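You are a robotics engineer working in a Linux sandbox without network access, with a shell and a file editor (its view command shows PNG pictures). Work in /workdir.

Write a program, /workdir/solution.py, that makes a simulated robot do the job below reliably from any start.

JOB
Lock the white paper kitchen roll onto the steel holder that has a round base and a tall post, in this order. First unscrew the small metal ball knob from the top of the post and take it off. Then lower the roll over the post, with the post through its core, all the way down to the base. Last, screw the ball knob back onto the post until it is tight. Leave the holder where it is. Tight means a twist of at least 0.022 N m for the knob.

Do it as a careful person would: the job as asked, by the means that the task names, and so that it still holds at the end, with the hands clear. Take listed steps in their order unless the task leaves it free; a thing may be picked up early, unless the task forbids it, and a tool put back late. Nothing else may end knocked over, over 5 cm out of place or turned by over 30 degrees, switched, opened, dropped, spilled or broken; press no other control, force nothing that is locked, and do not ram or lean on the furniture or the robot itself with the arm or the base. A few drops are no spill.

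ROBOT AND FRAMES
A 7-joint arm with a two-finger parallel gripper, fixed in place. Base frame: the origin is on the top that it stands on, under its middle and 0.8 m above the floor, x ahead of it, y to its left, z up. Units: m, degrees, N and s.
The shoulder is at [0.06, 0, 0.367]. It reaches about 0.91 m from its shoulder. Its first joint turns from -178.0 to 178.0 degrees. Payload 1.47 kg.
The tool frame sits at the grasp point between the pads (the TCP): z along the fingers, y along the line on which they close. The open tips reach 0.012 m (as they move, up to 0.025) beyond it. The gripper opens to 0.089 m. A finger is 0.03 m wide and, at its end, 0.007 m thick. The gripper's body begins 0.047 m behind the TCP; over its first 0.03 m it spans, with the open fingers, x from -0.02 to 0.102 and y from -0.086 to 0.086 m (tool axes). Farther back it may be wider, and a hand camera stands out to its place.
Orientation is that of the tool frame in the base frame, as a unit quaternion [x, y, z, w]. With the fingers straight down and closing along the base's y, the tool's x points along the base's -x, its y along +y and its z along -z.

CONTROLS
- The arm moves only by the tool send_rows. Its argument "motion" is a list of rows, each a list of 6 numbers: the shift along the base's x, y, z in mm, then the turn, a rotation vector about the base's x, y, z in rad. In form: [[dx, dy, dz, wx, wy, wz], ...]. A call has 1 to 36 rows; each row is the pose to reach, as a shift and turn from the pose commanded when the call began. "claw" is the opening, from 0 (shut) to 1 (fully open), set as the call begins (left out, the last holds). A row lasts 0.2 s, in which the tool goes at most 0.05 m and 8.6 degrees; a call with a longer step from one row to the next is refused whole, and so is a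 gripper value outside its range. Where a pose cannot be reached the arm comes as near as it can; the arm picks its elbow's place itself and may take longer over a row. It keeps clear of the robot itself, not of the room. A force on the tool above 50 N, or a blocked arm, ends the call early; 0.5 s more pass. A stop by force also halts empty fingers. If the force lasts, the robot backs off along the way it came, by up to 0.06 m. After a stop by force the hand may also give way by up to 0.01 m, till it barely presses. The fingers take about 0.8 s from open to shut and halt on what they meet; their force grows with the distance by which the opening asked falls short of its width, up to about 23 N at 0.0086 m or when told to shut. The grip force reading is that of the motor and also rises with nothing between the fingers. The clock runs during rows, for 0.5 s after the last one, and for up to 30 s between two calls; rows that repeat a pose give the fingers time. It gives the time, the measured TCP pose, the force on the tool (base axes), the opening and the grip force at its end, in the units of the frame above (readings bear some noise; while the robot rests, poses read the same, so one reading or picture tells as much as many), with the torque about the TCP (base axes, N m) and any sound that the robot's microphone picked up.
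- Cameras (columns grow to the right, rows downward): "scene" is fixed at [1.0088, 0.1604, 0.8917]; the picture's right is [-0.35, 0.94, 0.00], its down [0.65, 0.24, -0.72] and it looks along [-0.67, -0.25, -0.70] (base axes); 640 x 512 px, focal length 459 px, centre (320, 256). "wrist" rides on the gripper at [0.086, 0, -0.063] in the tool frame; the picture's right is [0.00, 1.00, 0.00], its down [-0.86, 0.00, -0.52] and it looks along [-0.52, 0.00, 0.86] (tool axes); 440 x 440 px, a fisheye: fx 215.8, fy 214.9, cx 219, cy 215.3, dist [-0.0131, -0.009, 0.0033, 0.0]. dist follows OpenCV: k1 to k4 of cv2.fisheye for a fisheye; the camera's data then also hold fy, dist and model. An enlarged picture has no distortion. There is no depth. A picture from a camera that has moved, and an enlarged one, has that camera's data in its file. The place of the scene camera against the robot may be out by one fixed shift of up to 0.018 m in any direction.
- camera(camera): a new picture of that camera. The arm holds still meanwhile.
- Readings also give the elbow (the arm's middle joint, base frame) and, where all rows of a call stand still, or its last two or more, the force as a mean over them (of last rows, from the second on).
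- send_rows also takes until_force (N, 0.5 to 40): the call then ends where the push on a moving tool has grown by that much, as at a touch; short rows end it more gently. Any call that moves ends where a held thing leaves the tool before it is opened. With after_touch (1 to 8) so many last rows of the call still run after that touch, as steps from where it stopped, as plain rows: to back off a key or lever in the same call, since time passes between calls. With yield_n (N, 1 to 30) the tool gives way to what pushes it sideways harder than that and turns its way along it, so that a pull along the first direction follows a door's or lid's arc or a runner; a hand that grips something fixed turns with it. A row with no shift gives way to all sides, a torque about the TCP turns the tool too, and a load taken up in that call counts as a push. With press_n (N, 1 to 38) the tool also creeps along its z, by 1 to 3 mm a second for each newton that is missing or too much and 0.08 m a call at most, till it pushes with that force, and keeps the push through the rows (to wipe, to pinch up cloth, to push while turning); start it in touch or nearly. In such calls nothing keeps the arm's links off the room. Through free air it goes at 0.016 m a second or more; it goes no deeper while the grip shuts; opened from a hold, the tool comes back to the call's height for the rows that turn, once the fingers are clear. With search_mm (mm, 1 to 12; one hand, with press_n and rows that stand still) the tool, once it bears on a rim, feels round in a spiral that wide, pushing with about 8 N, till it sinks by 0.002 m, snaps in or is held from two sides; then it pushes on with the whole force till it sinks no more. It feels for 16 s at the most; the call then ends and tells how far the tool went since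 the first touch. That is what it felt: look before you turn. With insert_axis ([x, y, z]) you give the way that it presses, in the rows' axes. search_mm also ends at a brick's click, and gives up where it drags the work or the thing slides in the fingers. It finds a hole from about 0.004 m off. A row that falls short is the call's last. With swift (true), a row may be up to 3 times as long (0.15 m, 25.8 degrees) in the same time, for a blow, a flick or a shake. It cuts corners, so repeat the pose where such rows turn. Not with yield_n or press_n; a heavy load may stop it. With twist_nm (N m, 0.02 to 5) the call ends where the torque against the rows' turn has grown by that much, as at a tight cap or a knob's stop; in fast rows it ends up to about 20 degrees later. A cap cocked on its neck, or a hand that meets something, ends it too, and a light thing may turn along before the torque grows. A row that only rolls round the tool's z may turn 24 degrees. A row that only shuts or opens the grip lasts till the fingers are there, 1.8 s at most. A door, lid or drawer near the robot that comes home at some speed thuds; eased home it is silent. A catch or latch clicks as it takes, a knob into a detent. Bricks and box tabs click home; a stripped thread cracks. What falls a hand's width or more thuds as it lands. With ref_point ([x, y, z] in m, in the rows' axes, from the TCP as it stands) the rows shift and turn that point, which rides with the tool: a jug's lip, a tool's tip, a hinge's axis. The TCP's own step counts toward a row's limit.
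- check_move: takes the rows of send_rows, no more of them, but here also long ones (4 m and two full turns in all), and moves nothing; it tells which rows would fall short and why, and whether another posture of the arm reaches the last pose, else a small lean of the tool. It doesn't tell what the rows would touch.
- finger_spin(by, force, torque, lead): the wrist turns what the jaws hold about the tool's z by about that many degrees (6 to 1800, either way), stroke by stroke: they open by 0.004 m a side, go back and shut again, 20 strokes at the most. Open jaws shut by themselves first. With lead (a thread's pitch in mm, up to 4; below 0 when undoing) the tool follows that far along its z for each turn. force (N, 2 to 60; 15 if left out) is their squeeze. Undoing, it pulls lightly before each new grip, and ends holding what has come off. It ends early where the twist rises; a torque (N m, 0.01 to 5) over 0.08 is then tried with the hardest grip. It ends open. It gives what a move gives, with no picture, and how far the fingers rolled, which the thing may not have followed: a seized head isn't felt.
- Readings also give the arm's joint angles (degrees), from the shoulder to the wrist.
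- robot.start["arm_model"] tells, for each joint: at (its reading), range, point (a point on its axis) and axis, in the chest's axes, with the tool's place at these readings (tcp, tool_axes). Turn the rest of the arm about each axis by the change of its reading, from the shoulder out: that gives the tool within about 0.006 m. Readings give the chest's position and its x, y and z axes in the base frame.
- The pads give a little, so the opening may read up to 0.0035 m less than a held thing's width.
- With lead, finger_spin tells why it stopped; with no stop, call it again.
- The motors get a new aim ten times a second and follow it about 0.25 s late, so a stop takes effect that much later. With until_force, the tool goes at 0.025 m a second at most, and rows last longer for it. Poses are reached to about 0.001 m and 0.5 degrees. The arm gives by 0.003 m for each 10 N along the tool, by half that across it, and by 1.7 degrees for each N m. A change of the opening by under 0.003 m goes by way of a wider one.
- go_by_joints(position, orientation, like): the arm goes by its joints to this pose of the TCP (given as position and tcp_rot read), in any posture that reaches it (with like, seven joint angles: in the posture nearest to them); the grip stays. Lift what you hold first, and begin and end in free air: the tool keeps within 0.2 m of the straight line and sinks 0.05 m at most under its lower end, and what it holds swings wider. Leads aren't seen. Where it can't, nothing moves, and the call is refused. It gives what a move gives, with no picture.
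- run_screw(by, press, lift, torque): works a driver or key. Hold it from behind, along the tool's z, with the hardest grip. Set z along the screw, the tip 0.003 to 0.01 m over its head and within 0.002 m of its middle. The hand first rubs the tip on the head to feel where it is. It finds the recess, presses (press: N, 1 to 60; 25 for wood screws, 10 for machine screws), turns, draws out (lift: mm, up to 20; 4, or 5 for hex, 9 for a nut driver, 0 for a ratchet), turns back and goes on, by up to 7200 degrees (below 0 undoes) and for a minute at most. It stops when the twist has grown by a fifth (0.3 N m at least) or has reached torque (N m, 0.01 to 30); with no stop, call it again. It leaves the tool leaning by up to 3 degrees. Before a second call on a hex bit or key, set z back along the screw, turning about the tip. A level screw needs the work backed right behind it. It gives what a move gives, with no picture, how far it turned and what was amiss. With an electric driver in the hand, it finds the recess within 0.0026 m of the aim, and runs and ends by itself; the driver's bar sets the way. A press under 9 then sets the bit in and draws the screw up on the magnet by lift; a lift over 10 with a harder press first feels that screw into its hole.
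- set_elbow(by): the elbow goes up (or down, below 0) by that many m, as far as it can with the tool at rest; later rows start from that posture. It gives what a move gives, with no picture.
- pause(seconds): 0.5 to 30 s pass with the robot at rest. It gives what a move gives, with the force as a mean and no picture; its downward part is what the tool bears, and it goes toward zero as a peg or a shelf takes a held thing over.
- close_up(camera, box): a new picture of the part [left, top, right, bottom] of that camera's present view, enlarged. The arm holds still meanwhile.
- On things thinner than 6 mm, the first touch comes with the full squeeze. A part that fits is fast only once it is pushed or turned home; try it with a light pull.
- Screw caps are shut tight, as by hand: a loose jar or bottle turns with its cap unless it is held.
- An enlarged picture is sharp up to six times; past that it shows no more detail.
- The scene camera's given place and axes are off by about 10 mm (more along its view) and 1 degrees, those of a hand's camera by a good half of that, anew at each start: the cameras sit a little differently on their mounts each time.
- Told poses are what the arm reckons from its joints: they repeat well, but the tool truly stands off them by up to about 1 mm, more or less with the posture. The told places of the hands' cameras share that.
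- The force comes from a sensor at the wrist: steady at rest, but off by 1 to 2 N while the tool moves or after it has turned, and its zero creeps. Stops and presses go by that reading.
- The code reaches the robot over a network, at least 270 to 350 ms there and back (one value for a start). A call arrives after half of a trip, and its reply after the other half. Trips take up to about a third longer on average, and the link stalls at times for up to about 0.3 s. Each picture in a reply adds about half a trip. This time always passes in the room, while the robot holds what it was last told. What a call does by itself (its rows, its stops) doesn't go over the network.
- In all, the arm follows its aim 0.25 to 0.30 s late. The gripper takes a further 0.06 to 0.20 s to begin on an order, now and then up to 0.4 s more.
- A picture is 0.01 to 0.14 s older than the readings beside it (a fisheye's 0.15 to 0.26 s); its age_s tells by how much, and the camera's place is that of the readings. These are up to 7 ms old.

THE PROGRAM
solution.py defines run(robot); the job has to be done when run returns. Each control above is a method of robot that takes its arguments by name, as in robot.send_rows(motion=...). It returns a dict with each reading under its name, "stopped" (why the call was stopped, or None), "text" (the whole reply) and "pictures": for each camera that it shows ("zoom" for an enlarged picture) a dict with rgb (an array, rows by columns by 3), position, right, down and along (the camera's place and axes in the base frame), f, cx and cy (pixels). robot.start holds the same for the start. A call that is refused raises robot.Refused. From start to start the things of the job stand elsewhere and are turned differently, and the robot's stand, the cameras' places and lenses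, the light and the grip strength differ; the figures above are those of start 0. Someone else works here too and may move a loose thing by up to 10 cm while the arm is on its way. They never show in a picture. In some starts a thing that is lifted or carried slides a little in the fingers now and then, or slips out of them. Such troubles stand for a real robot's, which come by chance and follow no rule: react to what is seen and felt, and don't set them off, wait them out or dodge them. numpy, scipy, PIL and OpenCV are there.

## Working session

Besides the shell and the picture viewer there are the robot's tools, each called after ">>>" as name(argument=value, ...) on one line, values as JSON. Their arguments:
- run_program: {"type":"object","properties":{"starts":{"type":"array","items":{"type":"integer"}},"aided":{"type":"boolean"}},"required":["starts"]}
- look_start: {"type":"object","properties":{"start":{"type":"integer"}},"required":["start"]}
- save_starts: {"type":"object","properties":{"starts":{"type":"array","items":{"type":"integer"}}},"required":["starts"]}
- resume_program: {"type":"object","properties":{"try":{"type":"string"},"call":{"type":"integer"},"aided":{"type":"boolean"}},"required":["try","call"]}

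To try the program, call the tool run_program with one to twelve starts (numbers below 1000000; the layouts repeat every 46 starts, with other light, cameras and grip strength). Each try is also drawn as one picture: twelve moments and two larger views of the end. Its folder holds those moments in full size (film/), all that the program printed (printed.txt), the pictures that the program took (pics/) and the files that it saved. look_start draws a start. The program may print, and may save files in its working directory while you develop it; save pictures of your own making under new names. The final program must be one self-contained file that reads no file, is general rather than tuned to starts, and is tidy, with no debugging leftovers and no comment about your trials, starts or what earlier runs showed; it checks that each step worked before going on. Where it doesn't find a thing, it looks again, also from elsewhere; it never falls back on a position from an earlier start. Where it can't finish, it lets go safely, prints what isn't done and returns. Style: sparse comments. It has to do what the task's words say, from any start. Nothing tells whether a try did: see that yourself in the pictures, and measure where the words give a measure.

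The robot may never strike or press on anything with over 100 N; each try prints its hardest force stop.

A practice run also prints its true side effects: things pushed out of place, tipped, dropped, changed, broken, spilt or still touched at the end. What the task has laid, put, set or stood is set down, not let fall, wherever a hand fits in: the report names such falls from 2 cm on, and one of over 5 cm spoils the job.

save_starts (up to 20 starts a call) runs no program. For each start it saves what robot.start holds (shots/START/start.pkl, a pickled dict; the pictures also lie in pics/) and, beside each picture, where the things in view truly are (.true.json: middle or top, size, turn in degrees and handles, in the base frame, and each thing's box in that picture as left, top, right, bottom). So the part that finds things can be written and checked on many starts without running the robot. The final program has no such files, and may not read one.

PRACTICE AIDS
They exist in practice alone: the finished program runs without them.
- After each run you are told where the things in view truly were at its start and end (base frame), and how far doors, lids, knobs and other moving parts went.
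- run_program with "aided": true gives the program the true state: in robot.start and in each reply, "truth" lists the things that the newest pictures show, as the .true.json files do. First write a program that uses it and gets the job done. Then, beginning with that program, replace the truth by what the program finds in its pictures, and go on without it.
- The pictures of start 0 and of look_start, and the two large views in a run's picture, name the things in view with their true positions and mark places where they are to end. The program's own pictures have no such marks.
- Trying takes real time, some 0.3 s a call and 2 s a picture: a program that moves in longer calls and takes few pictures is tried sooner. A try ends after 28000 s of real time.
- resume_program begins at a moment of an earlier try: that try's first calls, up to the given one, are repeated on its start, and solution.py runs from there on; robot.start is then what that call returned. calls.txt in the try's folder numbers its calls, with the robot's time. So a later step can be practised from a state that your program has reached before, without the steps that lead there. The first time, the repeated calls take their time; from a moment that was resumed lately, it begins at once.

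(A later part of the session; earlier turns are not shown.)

```bash
cd /workdir && cat parts/motion.py parts/dev.py
```

```text
class Trouble(Exception):
    pass


class Lost(Trouble):
    def __init__(self, thing, place):
        super().__init__(f"the {thing} slipped out of the fingers")
        self.place = at(place, 0)


def lean_to(direction, start=-UP):
    """The smallest turn that takes start to direction."""
    hinge = np.cross(start, direction)
    return Rot.from_rotvec(unit(hinge) * np.arctan2(np.linalg.norm(hinge), start @ direction))


def eased(rows):
    """Shares of a way that takes about so many rows, starting and ending gently."""
    n = int(np.ceil(rows)) + 2
    pace = np.minimum(np.minimum(np.arange(1, n + 1), np.arange(n, 0, -1)), 3)
    return list(np.cumsum(pace) / pace.sum()) + [1.0]


class Arm:
    """Moves in absolute poses. At a twist of 0 the hand's camera is on the side away from the robot."""

    def __init__(self, robot):
        self.robot = robot
        self.hub = np.array(robot.start["chest position"]) + robot.start["arm_model"]["point"][1]
        self.p = self.holding = None
        self.trail = []
        self.read(robot.start)

    def read(self, reply):
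        before = self.p
        self.joints = reply["joint angles"]
        self.p = np.array(reply["position"], float)
        self.R = Rot.from_quat(reply["tcp_rot"])
        self.opening = reply["opening"]
        stopped = reply["stopped"] or ""
        note_reply(reply)  #dev
        if self.holding and (self.opening < 0.012 or "left the tool" in stopped):
            thing, self.holding = self.holding, None
            raise Lost(thing, 0.5 * (before + self.p))
        return stopped

    def polar(self, p):
        return np.degrees(np.arctan2(p[1] - self.hub[1], p[0] - self.hub[0])), apart(p, self.hub)

    def place(self, bearing, radius, z):
        a = np.radians(bearing)
        return at(self.hub + radius * np.array([np.cos(a), np.sin(a), 0]), z)

    def outward(self, p):
        return unit((p - self.hub) * [1, 1, 0])

    def leaning(self, p, lean):
        """The turn that swings the fingers outward by lean degrees."""
        return Rot.from_rotvec(np.cross(self.outward(p), UP) * np.radians(lean))

    def hand(self, p, twist, pitch=0):
        """The hand's orientation at p; a pitch above 0 raises the camera's side."""
        upright = Rot.from_euler("z", self.polar(p)[0] + 180 - twist, degrees=True) * Rot.from_quat([0, 1, 0, 0])
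        return upright * Rot.from_euler("y", pitch, degrees=True)

    def facing(self, p, direction):
        """The twist that has the camera on that side of the hand."""
        return wrap(self.polar(p)[0] - np.degrees(np.arctan2(direction[1], direction[0])))

    def split(self, p, R):
        """An orientation as twist and lean."""
        lean = lean_to(R.apply(UP))
        return self.facing(p, (lean.inv() * R).apply([1, 0, 0])), lean.as_rotvec()

    @property
    def twist(self):
        return self.joints[6] + wrap(self.split(self.p, self.R)[0] - self.joints[6])

    def wrist(self, p, R):
        along, out = R.apply(UP), self.outward(p)
        return p - 0.247 * along - 0.076 * unit(out - (out @ along) * along)

    def reaches(self, p, R):
        return np.linalg.norm(self.wrist(p, R) - self.hub) < 0.637

    def above(self, p, z):
        """The place at height z nearest to p that the upright hand reaches."""
        bearing, radius = self.polar(p)
        farthest = 0.076 + np.sqrt(max(0.635 ** 2 - (z + 0.247 - self.hub[2]) ** 2, 0.04))
        return self.place(bearing, np.clip(radius, 0.15, farthest), z)

    def gap(self, way, R, pillars):
        """The least room that hand and forearm leave to upright (place, radius, top) things along a way."""
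        wrist = self.wrist(way[-1], R)
        forearm = wrist + np.outer([0, 0.08, 0.16, 0.24], unit(self.hub + 0.3 * UP - wrist)) - way[-1]
        balls = np.vstack([R.apply(HAND[:, :3]), 0.5 * (forearm[0] - 0.16 * R.apply(UP)), forearm])
        radii = np.r_[HAND[:, 3], 0.055, 0.065, 0.05, 0.05, 0.05]
        balls = balls + np.linspace(way[:-1], way[1:], 10).reshape(-1, 1, 3)
        return min(np.min(np.hypot(np.maximum(apart(balls, place) - radius, 0), np.maximum(balls[..., 2] - top, 0))
                          - radii) for place, radius, top in pillars)

    def rows(self, poses):
        return [np.r_[(p - self.p) * 1000, (R * self.R.inv()).as_rotvec()].tolist() for p, R in poses]

    def can_go(self, poses):
        text = self.robot.check_move(motion=self.rows(poses))["text"]
        note("check", text[:150])  #dev
        return "fall short" not in text

    def send(self, poses, jaws=None, **options):
        """Run through poses; gives the reason if a move that feels its way was stopped."""
        feeling = bool(options)
        if jaws is not None:
            options["claw"] = float(np.clip(jaws / JAWS, 0, 1))
        poses = dev_drop(self, poses)  #dev
        while poses:
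            n = 1
            while n < min(36, len(poses)) and (poses[n][1] * self.R.inv()).magnitude() < 2.9:
                n += 1
            stopped = self.read(self.robot.send_rows(motion=self.rows(poses[:n]), **options))
            if "left the tool" in stopped:
                n = int(np.argmin(np.linalg.norm(np.array(self.rows(poses[:n])) * np.repeat([1, 300], 3), axis=1)))
            elif stopped and feeling or "press_n" in options:
                return stopped
            elif stopped:
                raise Trouble(f"the arm was {stopped}")
            elif np.linalg.norm(poses[n - 1][0] - self.p) > 0.015:
                raise Trouble("the arm did not get where it was sent")
            poses = poses[n:]
        return ""

    def line(self, p, R=None, step=0.02, spin=6.0, hold=1, **options):
        turn = np.zeros(3) if R is None else (R * self.R.inv()).as_rotvec()
        n = int(np.ceil(max(np.linalg.norm(p - self.p) / step, np.degrees(np.linalg.norm(turn)) / spin, 1)))
        parts = [(i + 1) / n for i in range(n)] + [1.0] * hold
        return self.send([(self.p + t * (p - self.p), Rot.from_rotvec(t * turn) * self.R) for t in parts], **options)

    def arc(self, p, R, step=0.03, spin=6.0, **options):
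        """Round the robot's front to a pose, easing in and out and never winding the wrist up."""
        a = np.r_[self.polar(self.p), self.p[2], self.twist, self.split(self.p, self.R)[1]]
        twist, lean = self.split(p, R)
        d = np.r_[self.polar(p), p[2], twist, lean] - a
        length = np.hypot(np.radians(d[0]) * max(a[1], a[1] + d[1]), np.hypot(d[1], d[2]))
        angle = abs(d[0] - d[3]) + np.degrees(np.linalg.norm(d[4:]))
        poses = []
        for t in eased(max(length / step, angle / spin, abs(d[0]) / spin)):
            c = a + t * d
            q = self.place(*c[:3])
            poses.append((q, Rot.from_rotvec(c[4:]) * self.hand(q, c[3])))
        return self.send(poses, **options)

    def roll(self, by, pivot=None, spin=18.0, **options):
        """Turn the hand clockwise, seen from above, about the upright through pivot."""
        pivot = self.p if pivot is None else pivot
        n = int(np.ceil(abs(by) / spin)) or 1
        turns = [Rot.from_euler("z", -by * min(i / n, 1), degrees=True) for i in range(1, n + 2)]
        return self.send([(pivot + turn.apply(self.p - pivot), turn * self.R) for turn in turns], **options)

    def by_joints(self, p, twist):
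        """To an upright pose with the elbow up, if there is a way."""
        try:
            stopped = self.read(self.robot.go_by_joints(
                position=p.tolist(), orientation=self.hand(p, twist).as_quat().tolist(),
                like=[float(self.polar(p)[0]), 0, 0, 100, 0, 100, float(twist)]))
        except self.robot.Refused:
            note("by_joints refused", p, twist)  #dev
            return False
        if stopped:
            raise Trouble(f"the arm was {stopped}")
        return True

    def rise(self):
        """Back up the way that the hand came down, and upright to a height that clears everything."""
        while self.trail:
            p, R = self.trail.pop()
            if p[2] > self.p[2]:
                self.line(p, R)
        z = HOVER if self.holding == "knob" else TRAVEL
        if self.p[2] < z - 0.005 or self.R.apply(UP)[2] > -0.98:
            p = self.above(self.p, max(z, self.p[2]))
            self.arc(p, self.hand(p, np.clip(self.twist, -170, 170)))
        return z

    def travel(self, p, twist):
        """Over everything on the table to the place above p."""
        goal = self.above(p, self.rise())
        if not self.holding:
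            if self.opening < 0.04:
                self.jaws(JAWS)
            if self.by_joints(goal, twist):
                return
            bearing = self.polar(self.p)[0]
            if abs(bearing) > 110:
                # Behind the mast: draw the hand in and pass inside it.
                for radius in (0.3, 0.15):
                    any(self.by_joints(self.place(bearing + more, radius, 0.5), 0) for more in (0, 30, -30))
                self.by_joints(self.place(np.clip(bearing, -80, 80), 0.15, 0.5), 0)
                if self.by_joints(goal, twist):
                    return
        self.arc(goal, self.hand(goal, twist))

    def settle(self, p, R):
        for _ in range(2):
            if np.linalg.norm(p - self.p) > 0.0005 or (R * self.R.inv()).magnitude() > 0.006:
                self.line(p, R, step=0.006, spin=3.0)

    def feel(self, p, R=None, step=0.005, force=3.0):
        """Toward a pose till something is touched; tells whether it was."""
        return bool(self.line(p, R, step=step, spin=2.0, until_force=force))

    def jaws(self, width):
        self.send([(self.p, self.R)] * 6, jaws=width)

    def grip(self, thing, least, most):
        """Shut the fingers; they open again unless they meet something of that width."""
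        width = self.opening
        self.jaws(0)
        if least < self.opening < most:
            self.holding = thing
        else:
            self.jaws(max(width, 0.045))
        return bool(self.holding)

    def release(self, width):
        self.holding = None
        self.jaws(width)


class Eyes:
    def __init__(self, arm):
        self.arm, self.robot = arm, arm.robot
        self.mount = np.zeros(6)
        self.view = None

    def scene(self):
        return View(self.robot.camera(camera="scene")["pictures"]["scene"])

    def look(self):
        reply = self.robot.camera(camera="wrist")
        note_truth(reply)  #dev
        self.view = View(reply["pictures"]["wrist"], self.arm.R, self.mount)
        return self.view

    def close_up(self, point, radius):
        """An enlarged picture of what lies within radius of a point in the last view."""
        size = len(self.view.rgb)
        half = int(np.clip(self.view.pic["f"] * radius / np.linalg.norm(point - self.view.eye), 36, 0.3 * size))
        u, v = np.clip(self.view.project(point), half, size - half).astype(int).tolist()
        reply = self.robot.close_up(camera="wrist", box=[u - half, v - half, u + half, v + half])
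        return View(reply["pictures"]["zoom"], self.arm.R, self.mount)

    def pick_out(self, view, shape, centre, span, depth=0.006):
        """The likeliest place of an upright thing within span of centre: (score, foot)."""
        step = max(2 * np.linalg.norm(centre + shape.z[-1] * UP - view.eye) / view.pic["f"], span / 150)
        found = search(view, shape, centre, span, step, blur=1.2, gap=0.015)
        best = max((snap(view, shape, foot, UP, 2 * step, depth) for _, foot in found),
                   key=first, default=(0.0, centre))
        note("pick_out", name_of(shape), [round(f[0], 2) for f in found], round(best[0], 2), best[1])  #dev
        return best

    def measure(self, shape, foot, span, depth):
        """An upright thing's middle from a close-up: (score, middle, that view)."""
        size = np.hypot(shape.r.max(), 0.5 * (shape.z[-1] - shape.z[0]))
        view = self.close_up(foot + shape.middle * UP, 1.25 * size + span)
        score, foot = snap(view, shape, foot, UP, span, depth)
        foot, _, share = fit([view], shape, foot, shift=[max(depth, 0.003)] * 3, reach=3)
        note("measure", name_of(shape), round(score, 2), round(share, 2), foot)  #dev
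        return score, foot + shape.middle * UP, view

    def fallen_roll(self, centre, span):
        """The likeliest place of a roll on its side in the last view: (score, middle, axis)."""
        view = self.view
        tone = cv2.GaussianBlur(view.rgb.min(2).astype(np.float32), (0, 0), 1)
        white = (tone * view.valid / np.percentile(tone, 97)).astype(np.float32)
        step = 2 * np.linalg.norm(centre - view.eye) / view.pic["f"]
        found = []
        for axis in compass(48)[:24]:
            half = FALLEN_ROLL.middle * axis
            found += [(score, foot, axis) for score, foot in search(
                view, FALLEN_ROLL, at(centre, ROLL_RADIUS) - half, span, step, axis, blur=1.5, keep=1,
                where=lambda p: view.sample(white, view.project(p + half + 0.02 * compass(8))).min() > 0.55)]
        best = max((refine(view, FALLEN_ROLL, foot, axis, shift=(0.01, 0.01, 0.004), tilt=4, reach=5)
                    for _, foot, axis in sorted(found, key=first)[-6:]), key=first, default=(0.0, centre, UP))
        note("fallen roll", *best, true_pose("roll"))  #dev
        return best

    def shiny_balls(self, centre, span):
        """The middles of grey, glinting, knob-sized things round centre, the likeliest first."""
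        view = self.close_up(centre, span + 0.01)
        step = 2 * np.linalg.norm(centre - view.eye) / view.pic["f"]
        patch = np.mgrid[-3:4, -3:4].reshape(2, -1).T * 0.0028 @ view.axes[:2]
        found = []
        for score, foot in search(view, PLAIN_KNOB, centre, span, step, blur=1.2, keep=12, gap=0.02):
            middle = foot + KNOB.middle * UP
            rgb = view.sample(view.rgb, view.project(middle + patch))[0].astype(float)
            glint = np.ptp(np.percentile(rgb.mean(1), [10, 90])) / np.percentile(view.rgb, 95)
            colour = np.median(np.ptp(rgb, axis=1) / (rgb.max(1) + 20))
            if score > 0.3 and glint > 0.15 and colour < 0.2:
                note("shiny", round(score, 2), round(glint, 2), round(colour, 2), middle)  #dev
                found.append(middle)
        return found

    def knob_pose(self, middle, span):
        """How a loose knob lies, from a close-up: (score, middle, axis from its hole to its top)."""
        view = self.close_up(middle, 0.025 + span)
        reach = max(0.002 * view.pic["f"] / np.linalg.norm(middle - view.eye), 3)
        score, middle, axis = max((refine(view, KNOB, snap(view, KNOB, middle - KNOB.middle * a, a, span, 0.02)[1], a,
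                                          shift=[0.006] * 3, tilt=2 if a[2] else 8, reach=reach)
                                   for a in [UP, -UP, *compass(16)]), key=first)
        note("knob pose", round(score, 2), middle, axis, true_pose("knob"))  #dev
        return score, middle, unit(axis * (UP if abs(axis[2]) > 0.7 else 1 - UP))


import traceback
np.set_printoptions(precision=4, suppress=True, linewidth=200)
LOG = []; TRUTH = {}
def note_start(robot):
    LOG.append(open("log.txt", "w", buffering=1)); note_truth(robot.start)
def note(*a):
    if LOG: print(*[round(float(x), 4) if isinstance(x, (float, np.floating)) else x for x in a], file=LOG[0])
def note_truth(reply):
    for t in reply.get("truth") or []: TRUTH[t["name"].split()[-1]] = t
def note_reply(r):
    note_truth(r)
    note("  .", r["t"], r["position"], "J", [round(j) for j in r["joint angles"]], "F", r.get("mean force", r["contact_force"]), "T", r["ft_torque"][2], "op", r["opening"], (r["stopped"] or "")[:60], r.get("fingers rolled", ""), [str(r[k])[:90] for k in r if "sound" in k or "reach" in k] or "",
         [(k, t["centre"], t["tilt"], t["yaw"]) for k, t in TRUTH.items() if k in ("roll", "knob", "stand") and r["stopped"]] or "")
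def truth_gap(name, p):
    return (np.array(p) - TRUTH[name]["centre"])[:2] if name in TRUTH else None
def truth_tool(name, arm, dz):
    return (arm.R.inv().apply(np.array(TRUTH[name]["centre"]) + [0, 0, dz] - arm.p), TRUTH[name]["tilt"]) if name in TRUTH else None
def note_trace():
    note(traceback.format_exc())
def name_of(shape):
    return next((k for k, v in globals().items() if v is shape), "?")
def true_pose(name):
    t = TRUTH.get(name); return t and (t["centre"], t["tilt"], t["yaw"])
STATE = {"step": "", "drop": None}
DROPS = {}
RESUME = None
def dev_step(job, name):
    note("STEP", name); STATE["step"] = name.split()[0]
    if name.startswith("finding"):
        STATE["drop"] = DROPS.get(round(job.robot.start["position"][0], 4))
def dev_resume(job, steps):
    return RESUME(job, steps) if RESUME else steps
def dev_drop(arm, poses):
    """test of the recoveries: let go once, at a share of the first level carry of a step"""
    plan = STATE["drop"]
    if plan and arm.holding and plan[0] == STATE["step"] and apart(poses[-1][0], arm.p) > 0.08:
        STATE["drop"] = None
        arm.send(poses[:max(1, int(plan[1] * len(poses)))])
        note("TEST DROP")
        arm.robot.send_rows(motion=[[0] * 6] * 4, claw=min((arm.opening + 0.02) / JAWS, 1)); arm.jaws(0)
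    return poses
```

```bash
cd /workdir && cat parts/job.py
```

```text
def knob_rest(axis):
    """The height of the knob's middle over what it rests on."""
    return KNOB.middle if axis[2] else KNOB.r.max()


def knob_tcp(middle, rest, R):
    """The place of a hand round the knob, with the fingertips just clear of what it rests on."""
    along = R.apply(UP)
    cos, sin = -along[2], np.hypot(*along[:2])
    return middle - along * (0.002 + (KNOB_GRIP - 0.002) * cos + 0.015 * sin - rest) / cos


def tipping(axis, R):
    """The pitch of the hand at which a knob gripped like this would be upright."""
    x, _, z = R.inv().apply(axis)
    return np.degrees(np.arctan2(x + 1e-9, -z))


class Job:
    def __init__(self, robot):
        self.robot = robot
        self.arm = Arm(robot)
        self.eyes = Eyes(self.arm)
        self.views = []
        self.post = self.roll = None
        self.knob = None  # its place while it is off the post
        self.fallen = False
        self.landmarks = [HOLDER]  # what shows where the post is
        self.turns = 0.0

    # Finding things

    def roll_twist(self, p):
        return 0 if apart(p, self.arm.hub) < 0.27 else -90

    def hints(self, shape, last):
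        """Places worth a look, as (place, span, twist): where it last was, what the scene camera shows, all round."""
        arm = self.arm
        if last is not None:
            yield from ((last, 0.16, self.roll_twist(last)), (last, 0.45, -90), (last, 0.45, 90))
        hub = at(arm.hub, 0)
        found = search(self.eyes.scene(), shape, hub, 0.92, 0.004, blur=1.2, keep=3, gap=0.1,
                       where=lambda p: abs(arm.polar(p)[0]) < 125 and apart(p, hub) > 0.12)
        note("scene", [(round(s, 2), f) for s, f in found])  #dev
        yield from ((foot, 0.16, self.roll_twist(foot)) for score, foot in found if score > 0.33)
        for bearing in sorted(range(-100, 101, 40), key=lambda b: abs(b - arm.polar(arm.p)[0])):
            for radius in (0.33, 0.68):
                yield arm.place(bearing, radius, 0), 0.3, -90

    def find(self, shape, last=None):
        """Go above the holder or the roll: its place and its axis."""
        name, least = ("roll", 0.55) if shape is ROLL else ("holder", 0.42)
        for hint, span, twist in self.hints(shape, last):
            for _ in range(3):
                self.arm.travel(hint, twist)
                self.views.append(self.eyes.look())
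                score, foot = self.eyes.pick_out(self.eyes.view, shape, at(hint, 0), span, depth=0.015)
                place, axis = at(foot, 0), UP
                if shape is ROLL and score < least:
                    score, place, axis = max((score, place, axis), self.eyes.fallen_roll(hint, span), key=first)
                if score < 0.8 * least:
                    break
                if score > least and apart(place, hint) < 0.08:
                    return place, axis
                if apart(place, hint) < 0.03:
                    twist = 0 if twist else -90
                hint, span = at(place, 0), 0.08
        raise Trouble(f"the {name} was not found")

    def calibrate(self):
        """See the post from three sides: that gives its place and how the hand's camera really sits."""
        arm, eyes = self.arm, self.eyes
        p = arm.above(self.post, HOVER)
        arm.arc(p, arm.hand(p, -90))
        sightings = []
        for turn in (0, 90, 90):
            if turn:
                arm.roll(turn)
            self.views.append(eyes.look())
            score, foot = eyes.pick_out(eyes.view, HOLDER, self.post, 0.03, depth=0.015)
            if score < 0.33:
                return False
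            foot, axis, _ = fit([eyes.view], HOLDER, foot, tilt=1)
            for shape, z, depth, doubt in ((KNOB, SEAT, 0.012, 0.0012), (BASE, 0.0, 0.02, 0.005)):
                score, seen, view = eyes.measure(shape, foot + z * axis, 0.006, depth)
                if score > 0.4:
                    sightings.append((view, seen, z + shape.middle, doubt))
        if len(sightings) < 5:
            return False
        mount, post, worst = solve_mount(sightings, self.post)
        note("mount", mount, "post", post, "worst", worst, "err", truth_gap("stand", post))  #dev
        if worst > 4:
            return False
        eyes.mount, self.post = mount, post
        for view in self.views:
            view.aim(mount)
        return True

    def survey(self):
        arm = self.arm
        arm.jaws(JAWS)
        for _ in range(4):
            self.post = self.find(HOLDER, self.post)[0]
            if self.calibrate():
                break
        else:
            raise Trouble("the holder could not be measured")
        self.roll = self.find(ROLL)[0]
        bearing, radius = arm.polar(self.post)
        for more in (0.15, 0.3, -0.15):
            if self.parking(size=0.06):
                break
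            arm.travel(arm.place(bearing, radius + more, 0), 90)
            self.views.append(self.eyes.look())
            arm.roll(-180)
            self.views.append(self.eyes.look())

    def over_post(self, twist):
        """Hover over the post, following it if it has been moved. Gives the height of the knob if that is on it."""
        arm, eyes = self.arm, self.eyes
        for attempt, landmark in enumerate([None, None] + 2 * self.landmarks):
            if landmark:
                self.post = at(self.find(landmark, self.post)[0], 0)
            p = at(self.post, HOVER)
            if apart(arm.p, p) > 0.05:
                arm.travel(p, twist)
            arm.arc(p, arm.hand(p, twist + 60 * (attempt % 2)), jaws=None if arm.holding else JAWS)
            eyes.look()
            span = 0.016 if attempt else 0.008
            knob = stud = (0.0,)
            if not arm.holding:
                knob = eyes.measure(KNOB, at(self.post, SEAT + 0.004), span, 0.01)
            if knob[0] < 0.6:
                stud = eyes.measure(STUD, self.post, span, 0.003)
            if knob[0] > max(stud[0], 0.45):
                height = knob[1][2] - KNOB.middle
                height = SEAT if height < SEAT + 0.003 else height
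                seen = at(slide(knob[2], knob[1], height + KNOB.middle), 0)
                note("on post", height, seen - self.post, truth_gap("stand", seen))  #dev
                if apart(seen, self.post) > 0.0012:
                    self.post = seen
                return height
            if stud[0] > 0.4:
                note("stud off", at(slide(stud[2], stud[1], STUD.middle), 0) - self.post, truth_gap("stand", slide(stud[2], stud[1], STUD.middle)))  #dev
                self.post = at(slide(stud[2], stud[1], STUD.middle), 0)
                return None
        raise Trouble("the top of the post was not seen")

    # Going down among the things

    def pillars(self, girth=0.006):
        post = [(self.post, girth, STUD_TOP)]
        return post if self.fallen else post + [(self.roll, ROLL_RADIUS, ROLL_HEIGHT + BASE_TOP)]

    def bare_spots(self, size, shun):
        """(cost, place) with so much bare table round it, and away from the (place, distance) in shun."""
        points, room = bare_table(self.views)
        radius = apart(points, self.arm.hub)
        margin = np.min([room - size, radius - 0.24, 0.68 - radius] + [apart(points, p) - d for p, d in shun], 0)
        cost = 0.8 * apart(points, self.post) - 20 * np.minimum(margin, 0.07)
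        spots = []
        while len(spots) < 16 and (margin > 0).any():
            best = np.argmin(np.where(margin > 0, cost, np.inf))
            spots.append((cost[best], points[best]))
            margin[apart(points, points[best]) < 0.04] = -1
        return spots

    def approach(self, plans):
        """Go to the first point of the cheapest (cost, R, way) that the hand fits along; gives R and the way."""
        arm, eyes = self.arm, self.eyes
        plans = [(cost, R, [arm.above(way[0], TRAVEL if self.fallen else HOVER)] + way)
                 for cost, R, way in plans if all(arm.reaches(p, R) for p in way)]
        for _ in range(10):
            gaps = [arm.gap(way, R, self.pillars()) for _, R, way in plans]
            if max(gaps, default=0) <= 0:
                break
            costs = [plan[0] - np.interp(gap, (0, 0.012, 0.03), (0, 1.4, 1.7)) if gap > 0 else np.inf for plan, gap in zip(plans, gaps)]
            note("approach", len(plans), min(costs), gaps[np.argmin(costs)])  #dev
            _, R, way = plans.pop(np.argmin(costs))
            note("   ", arm.split(way[0], R), way[-1])  #dev
            arm.travel(way[0], np.clip(arm.split(way[0], R)[0], -170, 170))
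            if not self.fallen:
                score, foot = eyes.pick_out(eyes.look(), ROLL, self.roll, 0.13)
                self.roll = at(foot, 0) if score > 0.5 else self.roll
            if arm.gap(way, R, self.pillars()) > 0 and arm.can_go([(p, R) for p in way]):
                arm.line(way[0], R, spin=3.0)
                arm.trail = [(way[0], R), (way[1], R)]
                if not arm.feel(way[1], R, force=5):
                    return R, way[1:]
        raise Trouble("there is no room for the hand")

    # The knob

    def close_on_knob(self, p, R):
        arm = self.arm
        arm.line(p - R.apply([0, 0, 0.04]), R, step=0.015, hold=4, jaws=0.05)
        if arm.feel(p, R, step=0.004, force=4):
            return False
        arm.settle(p, R)
        return arm.grip("knob", 0.021, 0.037)

    def unscrew(self, height):
        arm = self.arm
        if not self.close_on_knob(at(self.post, height + KNOB_GRIP), arm.hand(self.post, 0)):
            return False
        arm.holding = None
        for force in (15, 15, 15, 15, 15, 25, 40):
            reply = self.robot.finger_spin(by=-1800, lead=-THREAD_MM, force=force)
            if HOLDER in self.landmarks:
                self.turns += abs(reply["fingers rolled"])
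            if "come off" in arm.read(reply):
                break
        else:
            raise Trouble("the knob does not come off")
        note("turns", self.turns)  #dev
        if not arm.grip("knob", 0.026, 0.037):
            return False
        if arm.feel(arm.p + 0.012 * UP, step=0.002):
            arm.release(0.05)
            return False
        self.knob = self.post
        if HOLDER in self.landmarks:
            self.landmarks = [BARE_HOLDER]
        return True

    def resting(self, middle, axis, doubt):
        """The knob's middle, put right if it is about as high as the table, the base or the roll would have it."""
        level = BASE_TOP if apart(middle, self.post) < 0.071 else 0.0
        z = knob_rest(axis) + level + ROLL_HEIGHT * (middle[2] > 0.2)
        return slide(self.eyes.view, middle, z) if abs(middle[2] - z) < doubt else middle

    def knob_sightings(self):
        """Look round where the knob was last, ever wider; gives (middle, axis) of what looks like it."""
        arm, eyes = self.arm, self.eyes
        hints = [self.knob, *(self.knob + 0.2 * compass(6)), *(self.knob + 0.42 * compass(11))]
        if apart(self.knob, self.post) < 0.3:
            hints[1:1] = [at(self.roll, ROLL_HEIGHT + BASE_TOP), *(self.post + 0.1 * compass(4))]
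        for hint in hints:
            bearing, radius = arm.polar(hint)
            if abs(bearing) > 120 or not 0.1 < radius < 0.92:
                continue
            arm.travel(hint, np.clip(arm.facing(hint, hint - self.post), -90, 90))
            stud = unit(at(self.post, STUD_TOP) - eyes.look().eye)
            balls = [p for p in eyes.shiny_balls(hint, 0.06 if hint[2] else 0.15)
                     if np.linalg.norm(unit(p - eyes.view.eye) - stud) > 0.03]
            seen = sorted((eyes.knob_pose(p, 0.005) for p in balls[:3]), key=first, reverse=True)
            yield from [(self.resting(middle, axis, 0.04), axis) for score, middle, axis in seen if score > 0.5]

    def knob_grips(self, middle, axis):
        """Plans to grip a loose knob; those cost least that soonest have it square in the fingers."""
        arm = self.arm
        twists = list(range(-150, 151, 30)) + ([] if axis[2] else [arm.facing(middle, s * axis) for s in (1, -1)])
        plans = []
        for twist in np.clip(twists, -170, 170):
            for pitch in (0, -12, PITCHES[0], 20, 35):
                R = arm.hand(middle, twist, pitch)
                tipped = tipping(axis, R)
                cost = (1.2 * (abs(tipped) > 3) + abs(tipped - np.clip(tipped, *PITCHES)) / 60
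                        + 3 * abs(R.inv().apply(axis)[1]) + abs(pitch) / 200 + abs(twist) / 1000)
                p = knob_tcp(middle, knob_rest(axis), R)
                plans.append((cost, R, [p - R.apply([0, 0, 0.05]), p]))
        return plans

    def pick_knob(self):
        """Grip the loose knob; gives how it is tipped in the fingers, or None."""
        for middle, axis in self.knob_sightings():
            for _ in range(3):
                R, _ = self.approach(self.knob_grips(middle, axis))
                self.eyes.look()
                score, seen, seen_axis = self.eyes.knob_pose(middle, 0.008)
                if score < 0.5:
                    break
                seen = self.resting(seen, seen_axis, 0.005)
                note("knob err", seen - TRUTH["knob"]["centre"] if TRUTH else "")  #dev
                agrees = seen_axis @ axis > 0.95 and np.linalg.norm(seen - middle) < 0.012
                middle, axis, self.knob = seen, seen_axis, at(seen, 0)
                if agrees:
                    return tipping(axis, R) if self.close_on_knob(knob_tcp(middle, knob_rest(axis), R), R) else None
        raise Trouble("the knob was not found")

    def take_knob(self):
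        """Grip the knob, on the post or off it; gives how it is tipped in the fingers, or None."""
        if self.knob is None or apart(self.knob, self.post) < 0.06:
            height = self.over_post(0)
            if height is not None:
                return 0.0 if self.unscrew(height) else None
            self.knob = self.post
        return self.pick_knob()

    def with_knob(self, use):
        """Get the knob square into the fingers, however it lies, and use it."""
        for _ in range(10):
            try:
                tipped = self.take_knob()
                if tipped is not None and abs(tipped) > 3:
                    self.park(np.clip(tipped, *PITCHES))
                elif tipped is not None and use():
                    return
            except Lost as lost:
                print(f"Looking for the knob: {lost}.")
                note("LOST", lost.place)  #dev
                self.knob = lost.place
            self.arm.rise()
        raise Trouble("the knob could not be handled")

    def parking(self, pitch=0, size=0.04):
        """Plans to stand the knob on bare table, where the hand still fits once the roll is on."""
        plans = []
        for cost, spot in self.bare_spots(size, [(self.post, 0.13), (self.roll, 0.13)]):
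            for twist in (0, -45, 45, -90, 90) if pitch < 25 else (-90, 90, -60, 60):
                R = self.arm.hand(spot, twist, pitch)
                p = knob_tcp(at(spot, KNOB.middle), KNOB.middle, R)
< truncated lines 315-328 >
...> 0.03]
        arm.line(arm.p + 0.0007 * UP)
        arm.release(0.05)
        self.knob = at(arm.p + R.apply([0, 0, 0.014]), 0)
        arm.rise()
        return True

    def held_knob(self):
        """The knob's foot in the tool's axes."""
        arm = self.arm
        score, middle, _ = self.eyes.measure(KNOB, arm.p + arm.R.apply([0, 0, KNOB_GRIP + 0.003]), 0.008, 0.008)
        held = arm.R.inv().apply(middle - KNOB.middle * UP - arm.p)
        note("held knob", held, "true", truth_tool("knob", arm, -0.0125))  #dev
        return held * [1, 0, 1] if score > 0.35 else np.array([0, 0, KNOB_GRIP])

    def seat_knob(self):
        """Set the knob on the stud and catch the thread; a light pull tells whether it has caught."""
        arm = self.arm
        for twist in (-45, -90, 0):
            self.over_post(twist)
            held = self.held_knob()
            R = arm.hand(self.post, arm.twist)
            aim = self.post - R.apply(held)
            arm.settle(aim + (STUD_TOP + 0.006) * UP, R)
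            if arm.feel(aim + (SEAT + 0.002) * UP, R, step=0.0008, force=2.5):
                note("touched at", arm.p[2] - held[2])  #dev
                if arm.p[2] - held[2] > STUD_TOP - 0.0025:
                    arm.send([(arm.p, arm.R)] * 3, press_n=5, search_mm=4)
                arm.roll(90, arm.p + arm.R.apply(held), spin=8)
                seated = arm.p
                if arm.feel(seated + 0.005 * UP, step=0.0006, force=2.5):
                    arm.line(seated)
                    arm.release(0.05)
                    self.knob = None
                    return True
            arm.line(at(arm.p, HOVER), step=0.01)
        return False

    def tighten(self):
        """Spin the knob most of the way down, then turn slowly so that the holder is not dragged round."""
        arm = self.arm
        arm.holding = None
        left = min(self.turns, 2400) - 550
        while left > 30:
            reply = self.robot.finger_spin(by=min(left, 1800), lead=THREAD_MM, torque=0.05)
            left -= max(abs(reply["fingers rolled"]), 100)
            if arm.read(reply):
                break
        for _ in range(16):
            arm.release(0.042)
            arm.roll(-60 - arm.twist)
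            arm.settle(at(self.post, SEAT + KNOB_GRIP + 0.0008), arm.hand(self.post, -60))
            if not arm.grip("knob", 0.026, 0.037):
                break
            stop = None
            while arm.twist < 60 and arm.roll(70 - arm.twist, spin=3.6, twist_nm=0.07):
                note("twist stop", arm.twist)  #dev
                if stop is not None and arm.twist - stop < 15:
                    arm.release(0.05)
                    return True
                stop = arm.twist
        arm.release(0.05)
        return False

    def screw_on(self):
        arm = self.arm
        if not self.seat_knob():
            self.park()
            return False
        arm.line(at(arm.p, HOVER), step=0.01)
        height = self.over_post(0)
        if height is None or not self.close_on_knob(at(self.post, height + KNOB_GRIP), arm.hand(self.post, 0)):
            return False
        tight = self.tighten()
        arm.line(at(arm.p, HOVER), step=0.01)
        return tight and self.over_post(0) == SEAT

    # The roll

    def wall_grip(self, foot):
        """The pose that pinches the roll's wall, one finger in the core; the hand leans if it is far."""
        arm = self.arm
        for twist in (self.roll_twist(foot), -90, 0, 90, -45, 45, -135, 135):
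            upright = arm.hand(foot, twist)
            for lean in range(46):
                sine = np.sin(np.radians(lean))
                p = foot + ROLL_HEIGHT * UP - upright.apply(WALL_GRIP + [0, 0.002 + 0.01 * sine, -0.02 * sine])
                R = arm.leaning(foot, lean) * upright
                way = [p - R.apply([0, 0, 0.05]), p]
                if all(arm.reaches(q, R) for q in way):
                    if arm.gap(way, R, self.pillars()[:1]) > 0.002:
                        return p, R
                    break
        raise Trouble("the roll is out of reach")

    def pick_roll(self):
        arm, eyes = self.arm, self.eyes
        p, R = self.wall_grip(self.roll)
        arm.arc(p - R.apply([0, 0, 0.05]), R, jaws=0.066)
        score, foot = eyes.pick_out(eyes.look(), ROLL, self.roll, 0.02)
        if score < 0.5:
            return False
        level = BASE_TOP if apart(foot, self.post) < 0.08 else 0.0
        foot = at(fit([eyes.view], ROLL, at(foot, level), shift=(0.01, 0.01, 0.001))[0], level)
        self.roll = at(foot, 0)
        note("roll err", truth_gap("roll", foot), foot)  #dev
        p, R = self.wall_grip(foot)
        back = R.apply([0, 0, -0.05])
        arm.settle(p + back, R)
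        gripped = not arm.feel(p, R, force=4) and arm.grip("roll", 0.022, 0.04)
        arm.line(arm.p + (0.4 if gripped else 1) * back, step=0.005)
        return gripped

    def roll_pose(self, foot, twist, held):
        """The pose that has the held roll's foot there, as upright as the arm's reach allows."""
        offset, axis = held
        R = self.arm.hand(foot, twist)
        upright = lean_to(UP, R.apply(axis)) * R
        for lean in np.arange(0, 50, 0.5):
            R = self.arm.leaning(foot, lean) * upright
            if self.arm.reaches(foot - R.apply(offset), R):
                break
        return foot - R.apply(offset), R

    def carry_roll(self, goal, held):
        """Bring the roll's foot to goal, high enough to clear the post before it gets near."""
        arm = self.arm
        start = arm.p + arm.R.apply(held[0])
        start[2] = max(start[2], 0.08)
        twist = arm.split(start, arm.R)[0]
        arm.arc(*self.roll_pose(start, twist, held), step=0.015, spin=2.5)
        a = np.r_[arm.polar(start), twist]
        d = np.r_[arm.polar(goal), self.roll_twist(self.post)] - a
        way = np.hypot(np.radians(d[0]) * max(a[1], a[1] + d[1]), d[1])
        climb = goal[2] - start[2]
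        ramp = np.clip(way - 0.11, 0, 0.25)
        steep = np.hypot(ramp, climb) + 1e-6
        length = steep + way - ramp
        poses = []
        for t in eased(max(length / 0.022, length / (way + 1e-3) * max(abs(d[0]), abs(d[0] - d[2])) / 6)):
            up = min(t * length / steep, 1)
            c = a + d * (up * ramp + max(t * length - steep, 0)) / (way + 1e-9)
            poses.append(self.roll_pose(arm.place(c[0], c[1], start[2] + up * climb), c[2], held))
        arm.send(poses)

    def held_roll(self, held):
        """The roll's foot and axis in the tool's axes. The grip presses it oval."""
        arm = self.arm
        view = self.eyes.view.squeezed(arm.p + arm.R.apply([0, -0.007, 0]), [1.02, 0.85, 1])
        fits = [fit([view], HELD_ROLL, arm.p + arm.R.apply(held[0] + [0, 0, slid]), arm.R.apply(held[1]),
                    shift=[0.005] * 3, tilt=2, reach=14) for slid in (0, 0.006, 0.012)]
        foot, axis, share = max(fits, key=lambda one: one[2])
        note("held roll", share, arm.R.inv().apply(foot - arm.p), arm.R.inv().apply(axis), "mid", arm.R.inv().apply(foot + 0.1125 * axis - arm.p), "true", truth_tool("roll", arm, 0))  #dev
        return (arm.R.inv().apply(foot - arm.p), arm.R.inv().apply(axis)) if share > 0.4 else held

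    def follow_holder(self, held):
        """Check the post's place by its base; if the roll hides that, draw it aside and look again."""
        arm, eyes = self.arm, self.eyes
        for aside in (None, [-0.12, 0, 0], [-0.12, 0.1, 0], [-0.12, -0.1, 0]):
            if aside:
                self.carry_roll(at(self.post + arm.R.apply(aside), STUD_TOP + 0.02), held)
                eyes.look()
                score, foot = eyes.pick_out(eyes.close_up(self.post, 0.2), BASE, self.post, 0.12)
            else:
                score, foot = eyes.pick_out(eyes.view, BASE, self.post, 0.01)
            if score > (0.45 if aside else 0.3):
                _, middle, view = eyes.measure(BASE, at(foot, 0), 0.006, 0.0)
                seen = at(slide(view, middle, BASE.middle), 0)
                note("base off", seen - self.post)  #dev
                if apart(seen, self.post) > 0.004:
                    self.post = seen
                return
        raise Trouble("the holder is no longer to be seen")

    def lower_roll(self):
        arm = self.arm
        held = (WALL_GRIP + ROLL_HEIGHT * UP, -UP)
        clear = STUD_TOP + 0.02

        def pose(z):
            return self.roll_pose(at(aim, z), self.roll_twist(self.post), held)

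        def down(top, bottom, step):
            return [pose(z) for z in np.linspace(top, bottom, int((top - bottom) / step) + 2)[1:]]

        self.carry_roll(at(self.post, clear), held)
        for nudge in ((0, 0), (0, 0), (1, 0), (-1, 0), (0, 1), (0, -1)):
            self.eyes.look()
            held = self.held_roll(held)
            self.follow_holder(held)
            aim = self.post + arm.R.apply(np.r_[nudge, 0]) * [0.005, 0.005, 0]
            arm.arc(*pose(STUD_TOP + 0.008), step=0.015, spin=3)
            if not arm.send(down(STUD_TOP + 0.008, SEAT - 0.015, 0.002), until_force=3):
                break
            note("blocked at entry")  #dev
            arm.line(*pose(clear), step=0.01)
        else:
            raise Trouble("the roll's core did not go over the post")
        self.landmarks = [ROLL, BARE_HOLDER]
        arm.send(down(SEAT - 0.015, 0.10, 0.005), until_force=4)

        # Make way for the post beside the finger in the core, then go on till the roll or the hand meets the holder.
        aside = arm.R.apply([0, -1, 0]) * [1, 1, 0]
        aim = self.post + 0.0045 * aside
        arm.feel(*pose(0.085), force=4)
        arm.feel(*pose(0.04), force=4)
        arm.feel(*pose(BASE_TOP - 0.004), step=0.0012)
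        left = (arm.p + arm.R.apply(held[0]))[2] - BASE_TOP
        note("left to fall", left)  #dev
        if left > 0.04:
            raise Trouble("the roll sticks on the post")
        arm.line(arm.p + 0.001 * UP)
        arm.holding = None
        arm.line(arm.p + 0.003 * aside, step=0.001, hold=4, jaws=arm.opening + 0.008)
        arm.line(at(arm.p, HOVER), step=0.008)
        self.roll = self.post

    def roll_is_on(self):
        """Whether the roll stands on the base with the post in its core."""
        eyes = self.eyes
        self.over_post(self.roll_twist(self.post))
        score, foot = eyes.pick_out(eyes.view, ROLL, at(self.post, BASE_TOP), 0.02)
        foot = fit([eyes.view], ROLL, foot)[0]
        note("roll on?", score, foot - self.post)  #dev
        return score > 0.45 and apart(foot, self.post) < 0.017 and abs(foot[2] - BASE_TOP) < 0.008

    def stand_roll(self, middle, axis):
        """Stand a fallen roll up. It is a little wider than the jaws, so they are pushed on and slid off downward."""
        arm = self.arm
        grips, places = [], []
        for top in (axis, -axis):
            centre = middle + 0.06 * top
            twist = np.clip(arm.facing(centre, top), -172, 172)
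            for lean in (0, -12, 12, -24, 24):
                R = arm.hand(centre, twist) * Rot.from_euler("x", lean, degrees=True)
                way = [centre - R.apply([0, 0, back]) for back in (0.06, 0.009)]
                grips.append((abs(lean) / 20 + abs(twist) / 300, R, way))
        for cost, spot in self.bare_spots(0.06, [(self.post, 0.16), (self.knob, 0.11)]):
            for twist in (-90, 90, -65, 65):
                R = arm.hand(spot, twist, 85)
                back = -unit(R.apply(UP) * (1 - UP))
                way = [at(spot + d * back, z) for d, z in
                       ((0.01, 0.21), (0.01, 0.168), (0.02, 0.15), (0.044, 0.088), (0.085, 0.088), (0.085, TRAVEL))]
                places.append((cost, R, way))
        if not places:
            raise Trouble("there is no bare place to stand the roll on")

        arm.jaws(JAWS)
        R, way = self.approach(grips)
        for _ in range(4):
            if np.linalg.norm(way[1] - arm.p) > 0.005:
                arm.feel(way[1], R, step=0.0015, force=22)
        if np.linalg.norm(way[1] - arm.p) > 0.02 or not arm.grip("roll", 0.07, 0.088):
            return
        R, way = self.approach(places)
        arm.feel(way[1], R, step=0.002, force=2.5)
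        self.roll = at(way[0], 0)
        arm.holding = None
        arm.line(way[2], R, step=0.003)
        arm.jaws(JAWS)
        arm.trail = [(way[5], R)]
        for p in way[3:5]:
            arm.line(p, R, step=0.003)

    def put_roll_on(self):
        for _ in range(8):
            try:
                place, axis = self.find(ROLL, self.roll)
                self.roll, self.fallen = at(place, 0), axis[2] < 0.7
                if self.fallen:
                    self.stand_roll(place, axis)
                elif apart(place, self.post) > 0.025 and self.pick_roll():
                    self.lower_roll()
                if not self.fallen and apart(self.roll, self.post) < 0.025 and self.roll_is_on():
                    self.landmarks = [ROLL]
                    return
            except Lost as lost:
                print(f"Looking for the roll: {lost}.")
                note("LOST", lost.place)  #dev
                self.roll = lost.place
            self.arm.rise()
        raise Trouble("the roll did not get onto the post")

    def let_go(self):
        """Set down what is still held, and take the hand away."""
        arm = self.arm
        if arm.holding == "knob":
            self.park()
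        elif arm.holding and not self.fallen:
            held = (WALL_GRIP + ROLL_HEIGHT * UP, -UP)
            foot = arm.p + arm.R.apply(held[0])
            arm.line(*self.roll_pose(at(foot, STUD_TOP + 0.02), arm.split(foot, arm.R)[0], held), step=0.01)
            self.carry_roll(at(self.roll, STUD_TOP + 0.02), held)
            arm.feel(*self.roll_pose(at(self.roll, -0.003), self.roll_twist(self.post), held))
            arm.release(0.045)
        elif arm.holding:
            arm.travel(self.roll, 0)
            arm.feel(at(self.roll, ROLL_RADIUS), arm.hand(self.roll, 0))
            return arm.release(JAWS)
        arm.rise()


def run(robot):
    note_start(robot)  #dev
    job = Job(robot)
    steps = [(job.survey, "finding the holder and the roll"),
             (lambda: job.with_knob(job.park), "taking the knob off"),
             (job.put_roll_on, "lowering the roll over the post"),
             (lambda: job.with_knob(job.screw_on), "screwing the knob back on tight")]
    steps = dev_resume(job, steps)  #dev
    for done, (step, _) in enumerate(steps):
        try:
            dev_step(job, _)  #dev
            step()
        except (Trouble, robot.Refused) as why:
            note_trace()  #dev
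            print(f"Not done: {'; '.join(name for _, name in steps[done:])} ({why}).")
            break
    else:
        print("Done: the roll is on the holder and the knob is tight.")
    try:
        job.let_go()
    except (Trouble, robot.Refused) as why:
        print(f"The hand could not be taken clear ({why}).")
```

```bash
cd /workdir && sed -n 305,335p parts/job.py; cat build.py sm.sh exp.py; ls; ls tries 2>/dev/null | tail -12; cat off.py; cat t20.py
```

```text
            self.arm.rise()
        raise Trouble("the knob could not be handled")

    def parking(self, pitch=0, size=0.04):
        """Plans to stand the knob on bare table, where the hand still fits once the roll is on."""
        plans = []
        for cost, spot in self.bare_spots(size, [(self.post, 0.13), (self.roll, 0.13)]):
            for twist in (0, -45, 45, -90, 90) if pitch < 25 else (-90, 90, -60, 60):
                R = self.arm.hand(spot, twist, pitch)
                p = knob_tcp(at(spot, KNOB.middle), KNOB.middle, R)
                way = [p + 0.014 * UP, p - 0.008 * UP]
                gap = self.arm.gap(way, R, self.pillars(girth=0.06))
                if gap > 0.005:
                    plans.append((cost - 20 * min(gap, 0.04) + abs(twist) / 1000, R, way))
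        return plans

    def park(self, pitch=0):
        arm = self.arm
        plans = self.parking(pitch)
        while True:
            R, way = self.approach(plans)
            if arm.feel(way[1], R, step=0.001):
                break
            plans = [plan for plan in plans if apart(plan[2][1], way[1]) > 0.03]
        arm.line(arm.p + 0.0007 * UP)
        arm.release(0.05)
        self.knob = at(arm.p + R.apply([0, 0, 0.014]), 0)
        arm.rise()
        return True

    def held_knob(self):
import sys
dev='final' not in sys.argv
src=''.join(open(f'parts/{n}.py').read() for n in ['vision','things']+(['dev'] if dev else [])+['motion','job'])
if not dev: src=''.join(l for l in src.splitlines(True) if not l.rstrip().endswith('#dev'))
open('solution.py','w').write(src); compile(src,'solution.py','exec'); print(len(src.splitlines()),'lines')
#!/bin/bash
# short story of a run
grep -E "^(STEP|LOST|TEST|knob pose|knob err|fallen|approach|touched|twist stop|blocked|left to|roll on|turns|mount|check would|base off|on post|held knob|by_joints)|Trouble:" runs/$1/log.txt | cut -c1-${2:-150}
"""append an experiment to the dev build"""
import sys,subprocess
subprocess.run(['python3','build.py'])
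src=open('solution.py').read()+'\n\n'+open(sys.argv[1]).read()
open('solution.py','w').write(src); compile(src,'solution.py','exec')
__pycache__
a.png
build.py
dev.py
ex
exp.py
keep.pkl
knobs.pkl
lie1.pkl
lie2.pkl
lie3.pkl
lie4.pkl
lie5.pkl
lie6.pkl
mont.py
mounts.pkl
off.py
old
parts
pics
pr.sh
runs
shots
sm.sh
solution.py
start0
t1.py
t10.py
t10m.py
t11.py
t12.py
t13.py
t14.py
t15.py
t16.py
t17.py
t18.py
t19.py
t2.py
t20.py
t21.py
t3.py
t4.py
t5.py
t6.py
t7.py
t8.py
t9.py
tab.py
tip.pkl
import json,sys,numpy as np,cv2,pickle
from PIL import Image
def load(path):
    d=json.load(open(path.replace('.png','.json'))); d['rgb']=np.array(Image.open(path).convert('RGB')); return d
def draw(view,items,scale=1):
    im=cv2.resize(view.rgb,None,fx=scale,fy=scale,interpolation=cv2.INTER_CUBIC).copy()
    for k,(shape,foot,axis) in enumerate(items):
        p,t,_=shape.outline(foot,axis,view.eye,fine=2)
        for u in (view.project(p)+0.5)*scale-0.5:
            if np.abs(u).max()<5000: cv2.circle(im,(int(round(u[0])),int(round(u[1]))),1,[(255,0,0),(0,255,0),(0,200,255),(255,0,255)][k%4],-1)
    return im
def sheet(ims,out,cols=3):
    h=max(i.shape[0] for i in ims); w=max(i.shape[1] for i in ims)
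    M=np.zeros((h*((len(ims)+cols-1)//cols),w*min(cols,len(ims)),3),np.uint8)
    for k,i in enumerate(ims): M[h*(k//cols):h*(k//cols)+i.shape[0],w*(k%cols):w*(k%cols)+i.shape[1]]=i
    Image.fromarray(M).save(out)
import glob,re,ast
def run11(s):
    """pictures of run 011 by tag, with truth"""
    d=f'runs/011_start{s}'; files=sorted(glob.glob(d+'/pics/*.png'))[2:]
    lines=[l for l in open(d+'/printed.txt') if ' t None ' in l]
    groups=[]
    for f in files:
        if 'zoom' in f: groups[-1].append(f)
        else: groups.append([f])
    out=[]
    for l,g in zip(lines,groups):
        tag=l.split(' t None')[0]; p=np.array([float(x) for x in re.search(r'\[([^\]]*)\]',l).group(1).split()])
        tr={a.strip():(np.array(b),c) for a,b,c in ast.literal_eval(l[l.rindex('[('):])} if '[(' in l else {}
        out.append((tag,p,tr,g))
    return out
S11=[0,4,5,6,11,14,15,16,17,26,31,34]
def toolof(pic):
    from scipy.spatial.transform import Rotation as Rot
    A=np.array([pic[k] for k in('right','down','along')]).T
    B=np.array([[0,1,0],[-0.8552,0,-0.5182],[-0.5182,0,0.8552]]).T
    return Rot.from_matrix(A@B.T)
from t17 import *
P=Shape([(r,z,1) for r,z in BALL])
far=[d for d in tip if d[0].endswith('far')]
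for s,w,z,c in ((0,'092','093',[0.584,0.044,0.0125]),(4,'102','103',[0.696,-0.092,0.0125]),(6,'093','094',[0.415,-0.292,0.0125]),(6,'114','115',[0.342,-0.285,0.0125])):
    far.append(('up',View(load(f'runs/013_start{s}/pics/{z}_zoom.png'),toolof(load(f'runs/013_start{s}/pics/{w}_wrist.png')),__import__('t10m').mount_of(s)),np.array(c),UP))
def look(v,m):
    disc=np.array([(x,y) for x in range(-4,5) for y in range(-4,5) if x*x+y*y<=17])*0.0027
    rgb=v.sample(v.rgb,v.project(m+disc@v.axes[:2]))[0].astype(float); g=rgb.mean(1)/np.percentile(v.rgb.mean(2),95)
    return np.round([np.subtract(*np.percentile(g,[90,10])),np.mean((g>0.35)&(g<0.82)),np.median(np.ptp(rgb,axis=1)/(rgb.max(1)+20))],2).tolist()
ims=[]
for tag,v,c,ax in far:
    step=2*np.linalg.norm(c-v.eye)/v.pic['f']
    al=[(s,f+P.middle*UP) for s,f in search(v,P,at(c,0.002)+[0.01,0.013,0],0.15,step,blur=1.2,keep=6,gap=0.02)]
    print(tag,*[('TRUE' if apart(p,c)<0.01 else '')+f'{s:.2f}{look(v,p)}' for s,p in al[:5]])
    u=v.project(c).astype(int); ims.append(cv2.resize(v.rgb[max(u[1]-40,0):u[1]+40,max(u[0]-40,0):u[0]+40],(200,200),interpolation=cv2.INTER_CUBIC))
sheet(ims,'a.png',5)
```

```bash
cd /workdir && ls runs | tail -30 | tr '\n' ' '; echo; ls runs/024_start8; head -20 runs/024_start8/calls.txt | cut -c1-200; ls runs/024_start8/pics | wc -l; for s in 0 4 6 8 15 26; do echo == $s; grep -c "^knob pose" runs/024_start$s/log.txt; done; ./sm.sh 024_start8 170 | head -60; cat runs/024_start8/pics/0*zoom.json | head -30 | cut -c1-400
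```

```text
011_start31 011_start34 011_start4 011_start5 011_start6 012_start14 012_start15 012_start26 013_start0 013_start15 013_start26 013_start4 013_start6 013_start8 014_start0 015_start0 016_start0 017_start8 018_start8 019_start8 020_start4 021_start4 022_start4 023_start4 024_start0 024_start15 024_start26 024_start4 024_start6 024_start8 
calls.txt
film
film.png
log.txt
pics
printed.txt
solution.py
1 1.9 s send_rows
2 2.2 s camera
3 9.1 s go_by_joints
4 9.4 s camera
5 12.2 s send_rows
6 12.5 s camera
7 13.2 s close_up
8 13.8 s close_up
9 16.1 s send_rows
10 16.4 s camera
11 17.2 s close_up
12 17.7 s close_up
13 20.0 s send_rows
14 20.4 s camera
15 21.1 s close_up
16 21.6 s close_up
17 22.1 s camera
18 24.9 s send_rows
19 29.4 s go_by_joints
20 29.7 s camera
66
== 0
2
== 4
3
== 6
4
== 8
5
== 15
13
== 26
4
STEP finding the holder and the roll
mount [-0.0068  0.0038  0.0074 -0.0094  0.0015 -0.0011] post [0.4452 0.0489 0.    ] worst 1.3504 err [ 0.0002 -0.0001]
STEP taking the knob off
on post 0.263 [0.     0.0003 0.    ] [0.0002 0.0002]
turns 2181.0
approach 33 -2.7352 0.0985
LOST [0.4085 0.0745 0.    ]
knob pose 0.51 [ 0.6107 -0.0261  0.268 ] [ 0.0799 -0.9895  0.1202] ([0.274, 0.199, 0.034], 90, -151.0)
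knob pose 0.54 [ 0.6244 -0.0656  0.2576] [ 0.0075  0.9922 -0.1243] ([0.274, 0.199, 0.034], 90, -151.0)
knob pose 0.68 [0.6569 0.0388 0.2357] [-0.968  -0.1114  0.225 ] ([0.274, 0.199, 0.034], 90, -151.0)
approach 53 4.1488 0.004
knob pose 0.64 [0.6501 0.0204 0.2505] [-0.9906 -0.0836 -0.1079] ([0.274, 0.199, 0.034], 90, -151.0)
knob err [ 0.3761 -0.1786  0.2165]
approach 53 1.1548 0.0066
knob pose 0.55 [0.6563 0.0106 0.2453] [-0.1119  0.9865 -0.1192] ([0.274, 0.199, 0.034], 90, -151.0)
knob err [ 0.3827 -0.1885  0.207 ]
<run_path>.Trouble: there is no room for the hand
{"position": [0.4258, 0.135, 0.394], "right": [0.9914, 0.1309, 0.0025], "down": [0.111, -0.8506, 0.5139], "along": [0.0695, -0.5091, -0.8578], "f": 938.2, "cx": 205.7, "cy": 131.6, "age_s": 0.216}{"position": [0.4258, 0.135, 0.394], "right": [0.9914, 0.1309, 0.0024], "down": [0.1111, -0.8506, 0.5139], "along": [0.0694, -0.5092, -0.8578], "f": 746.1, "cx": 223.9, "cy": 503.7, "age_s": 0.225}{"posit
```

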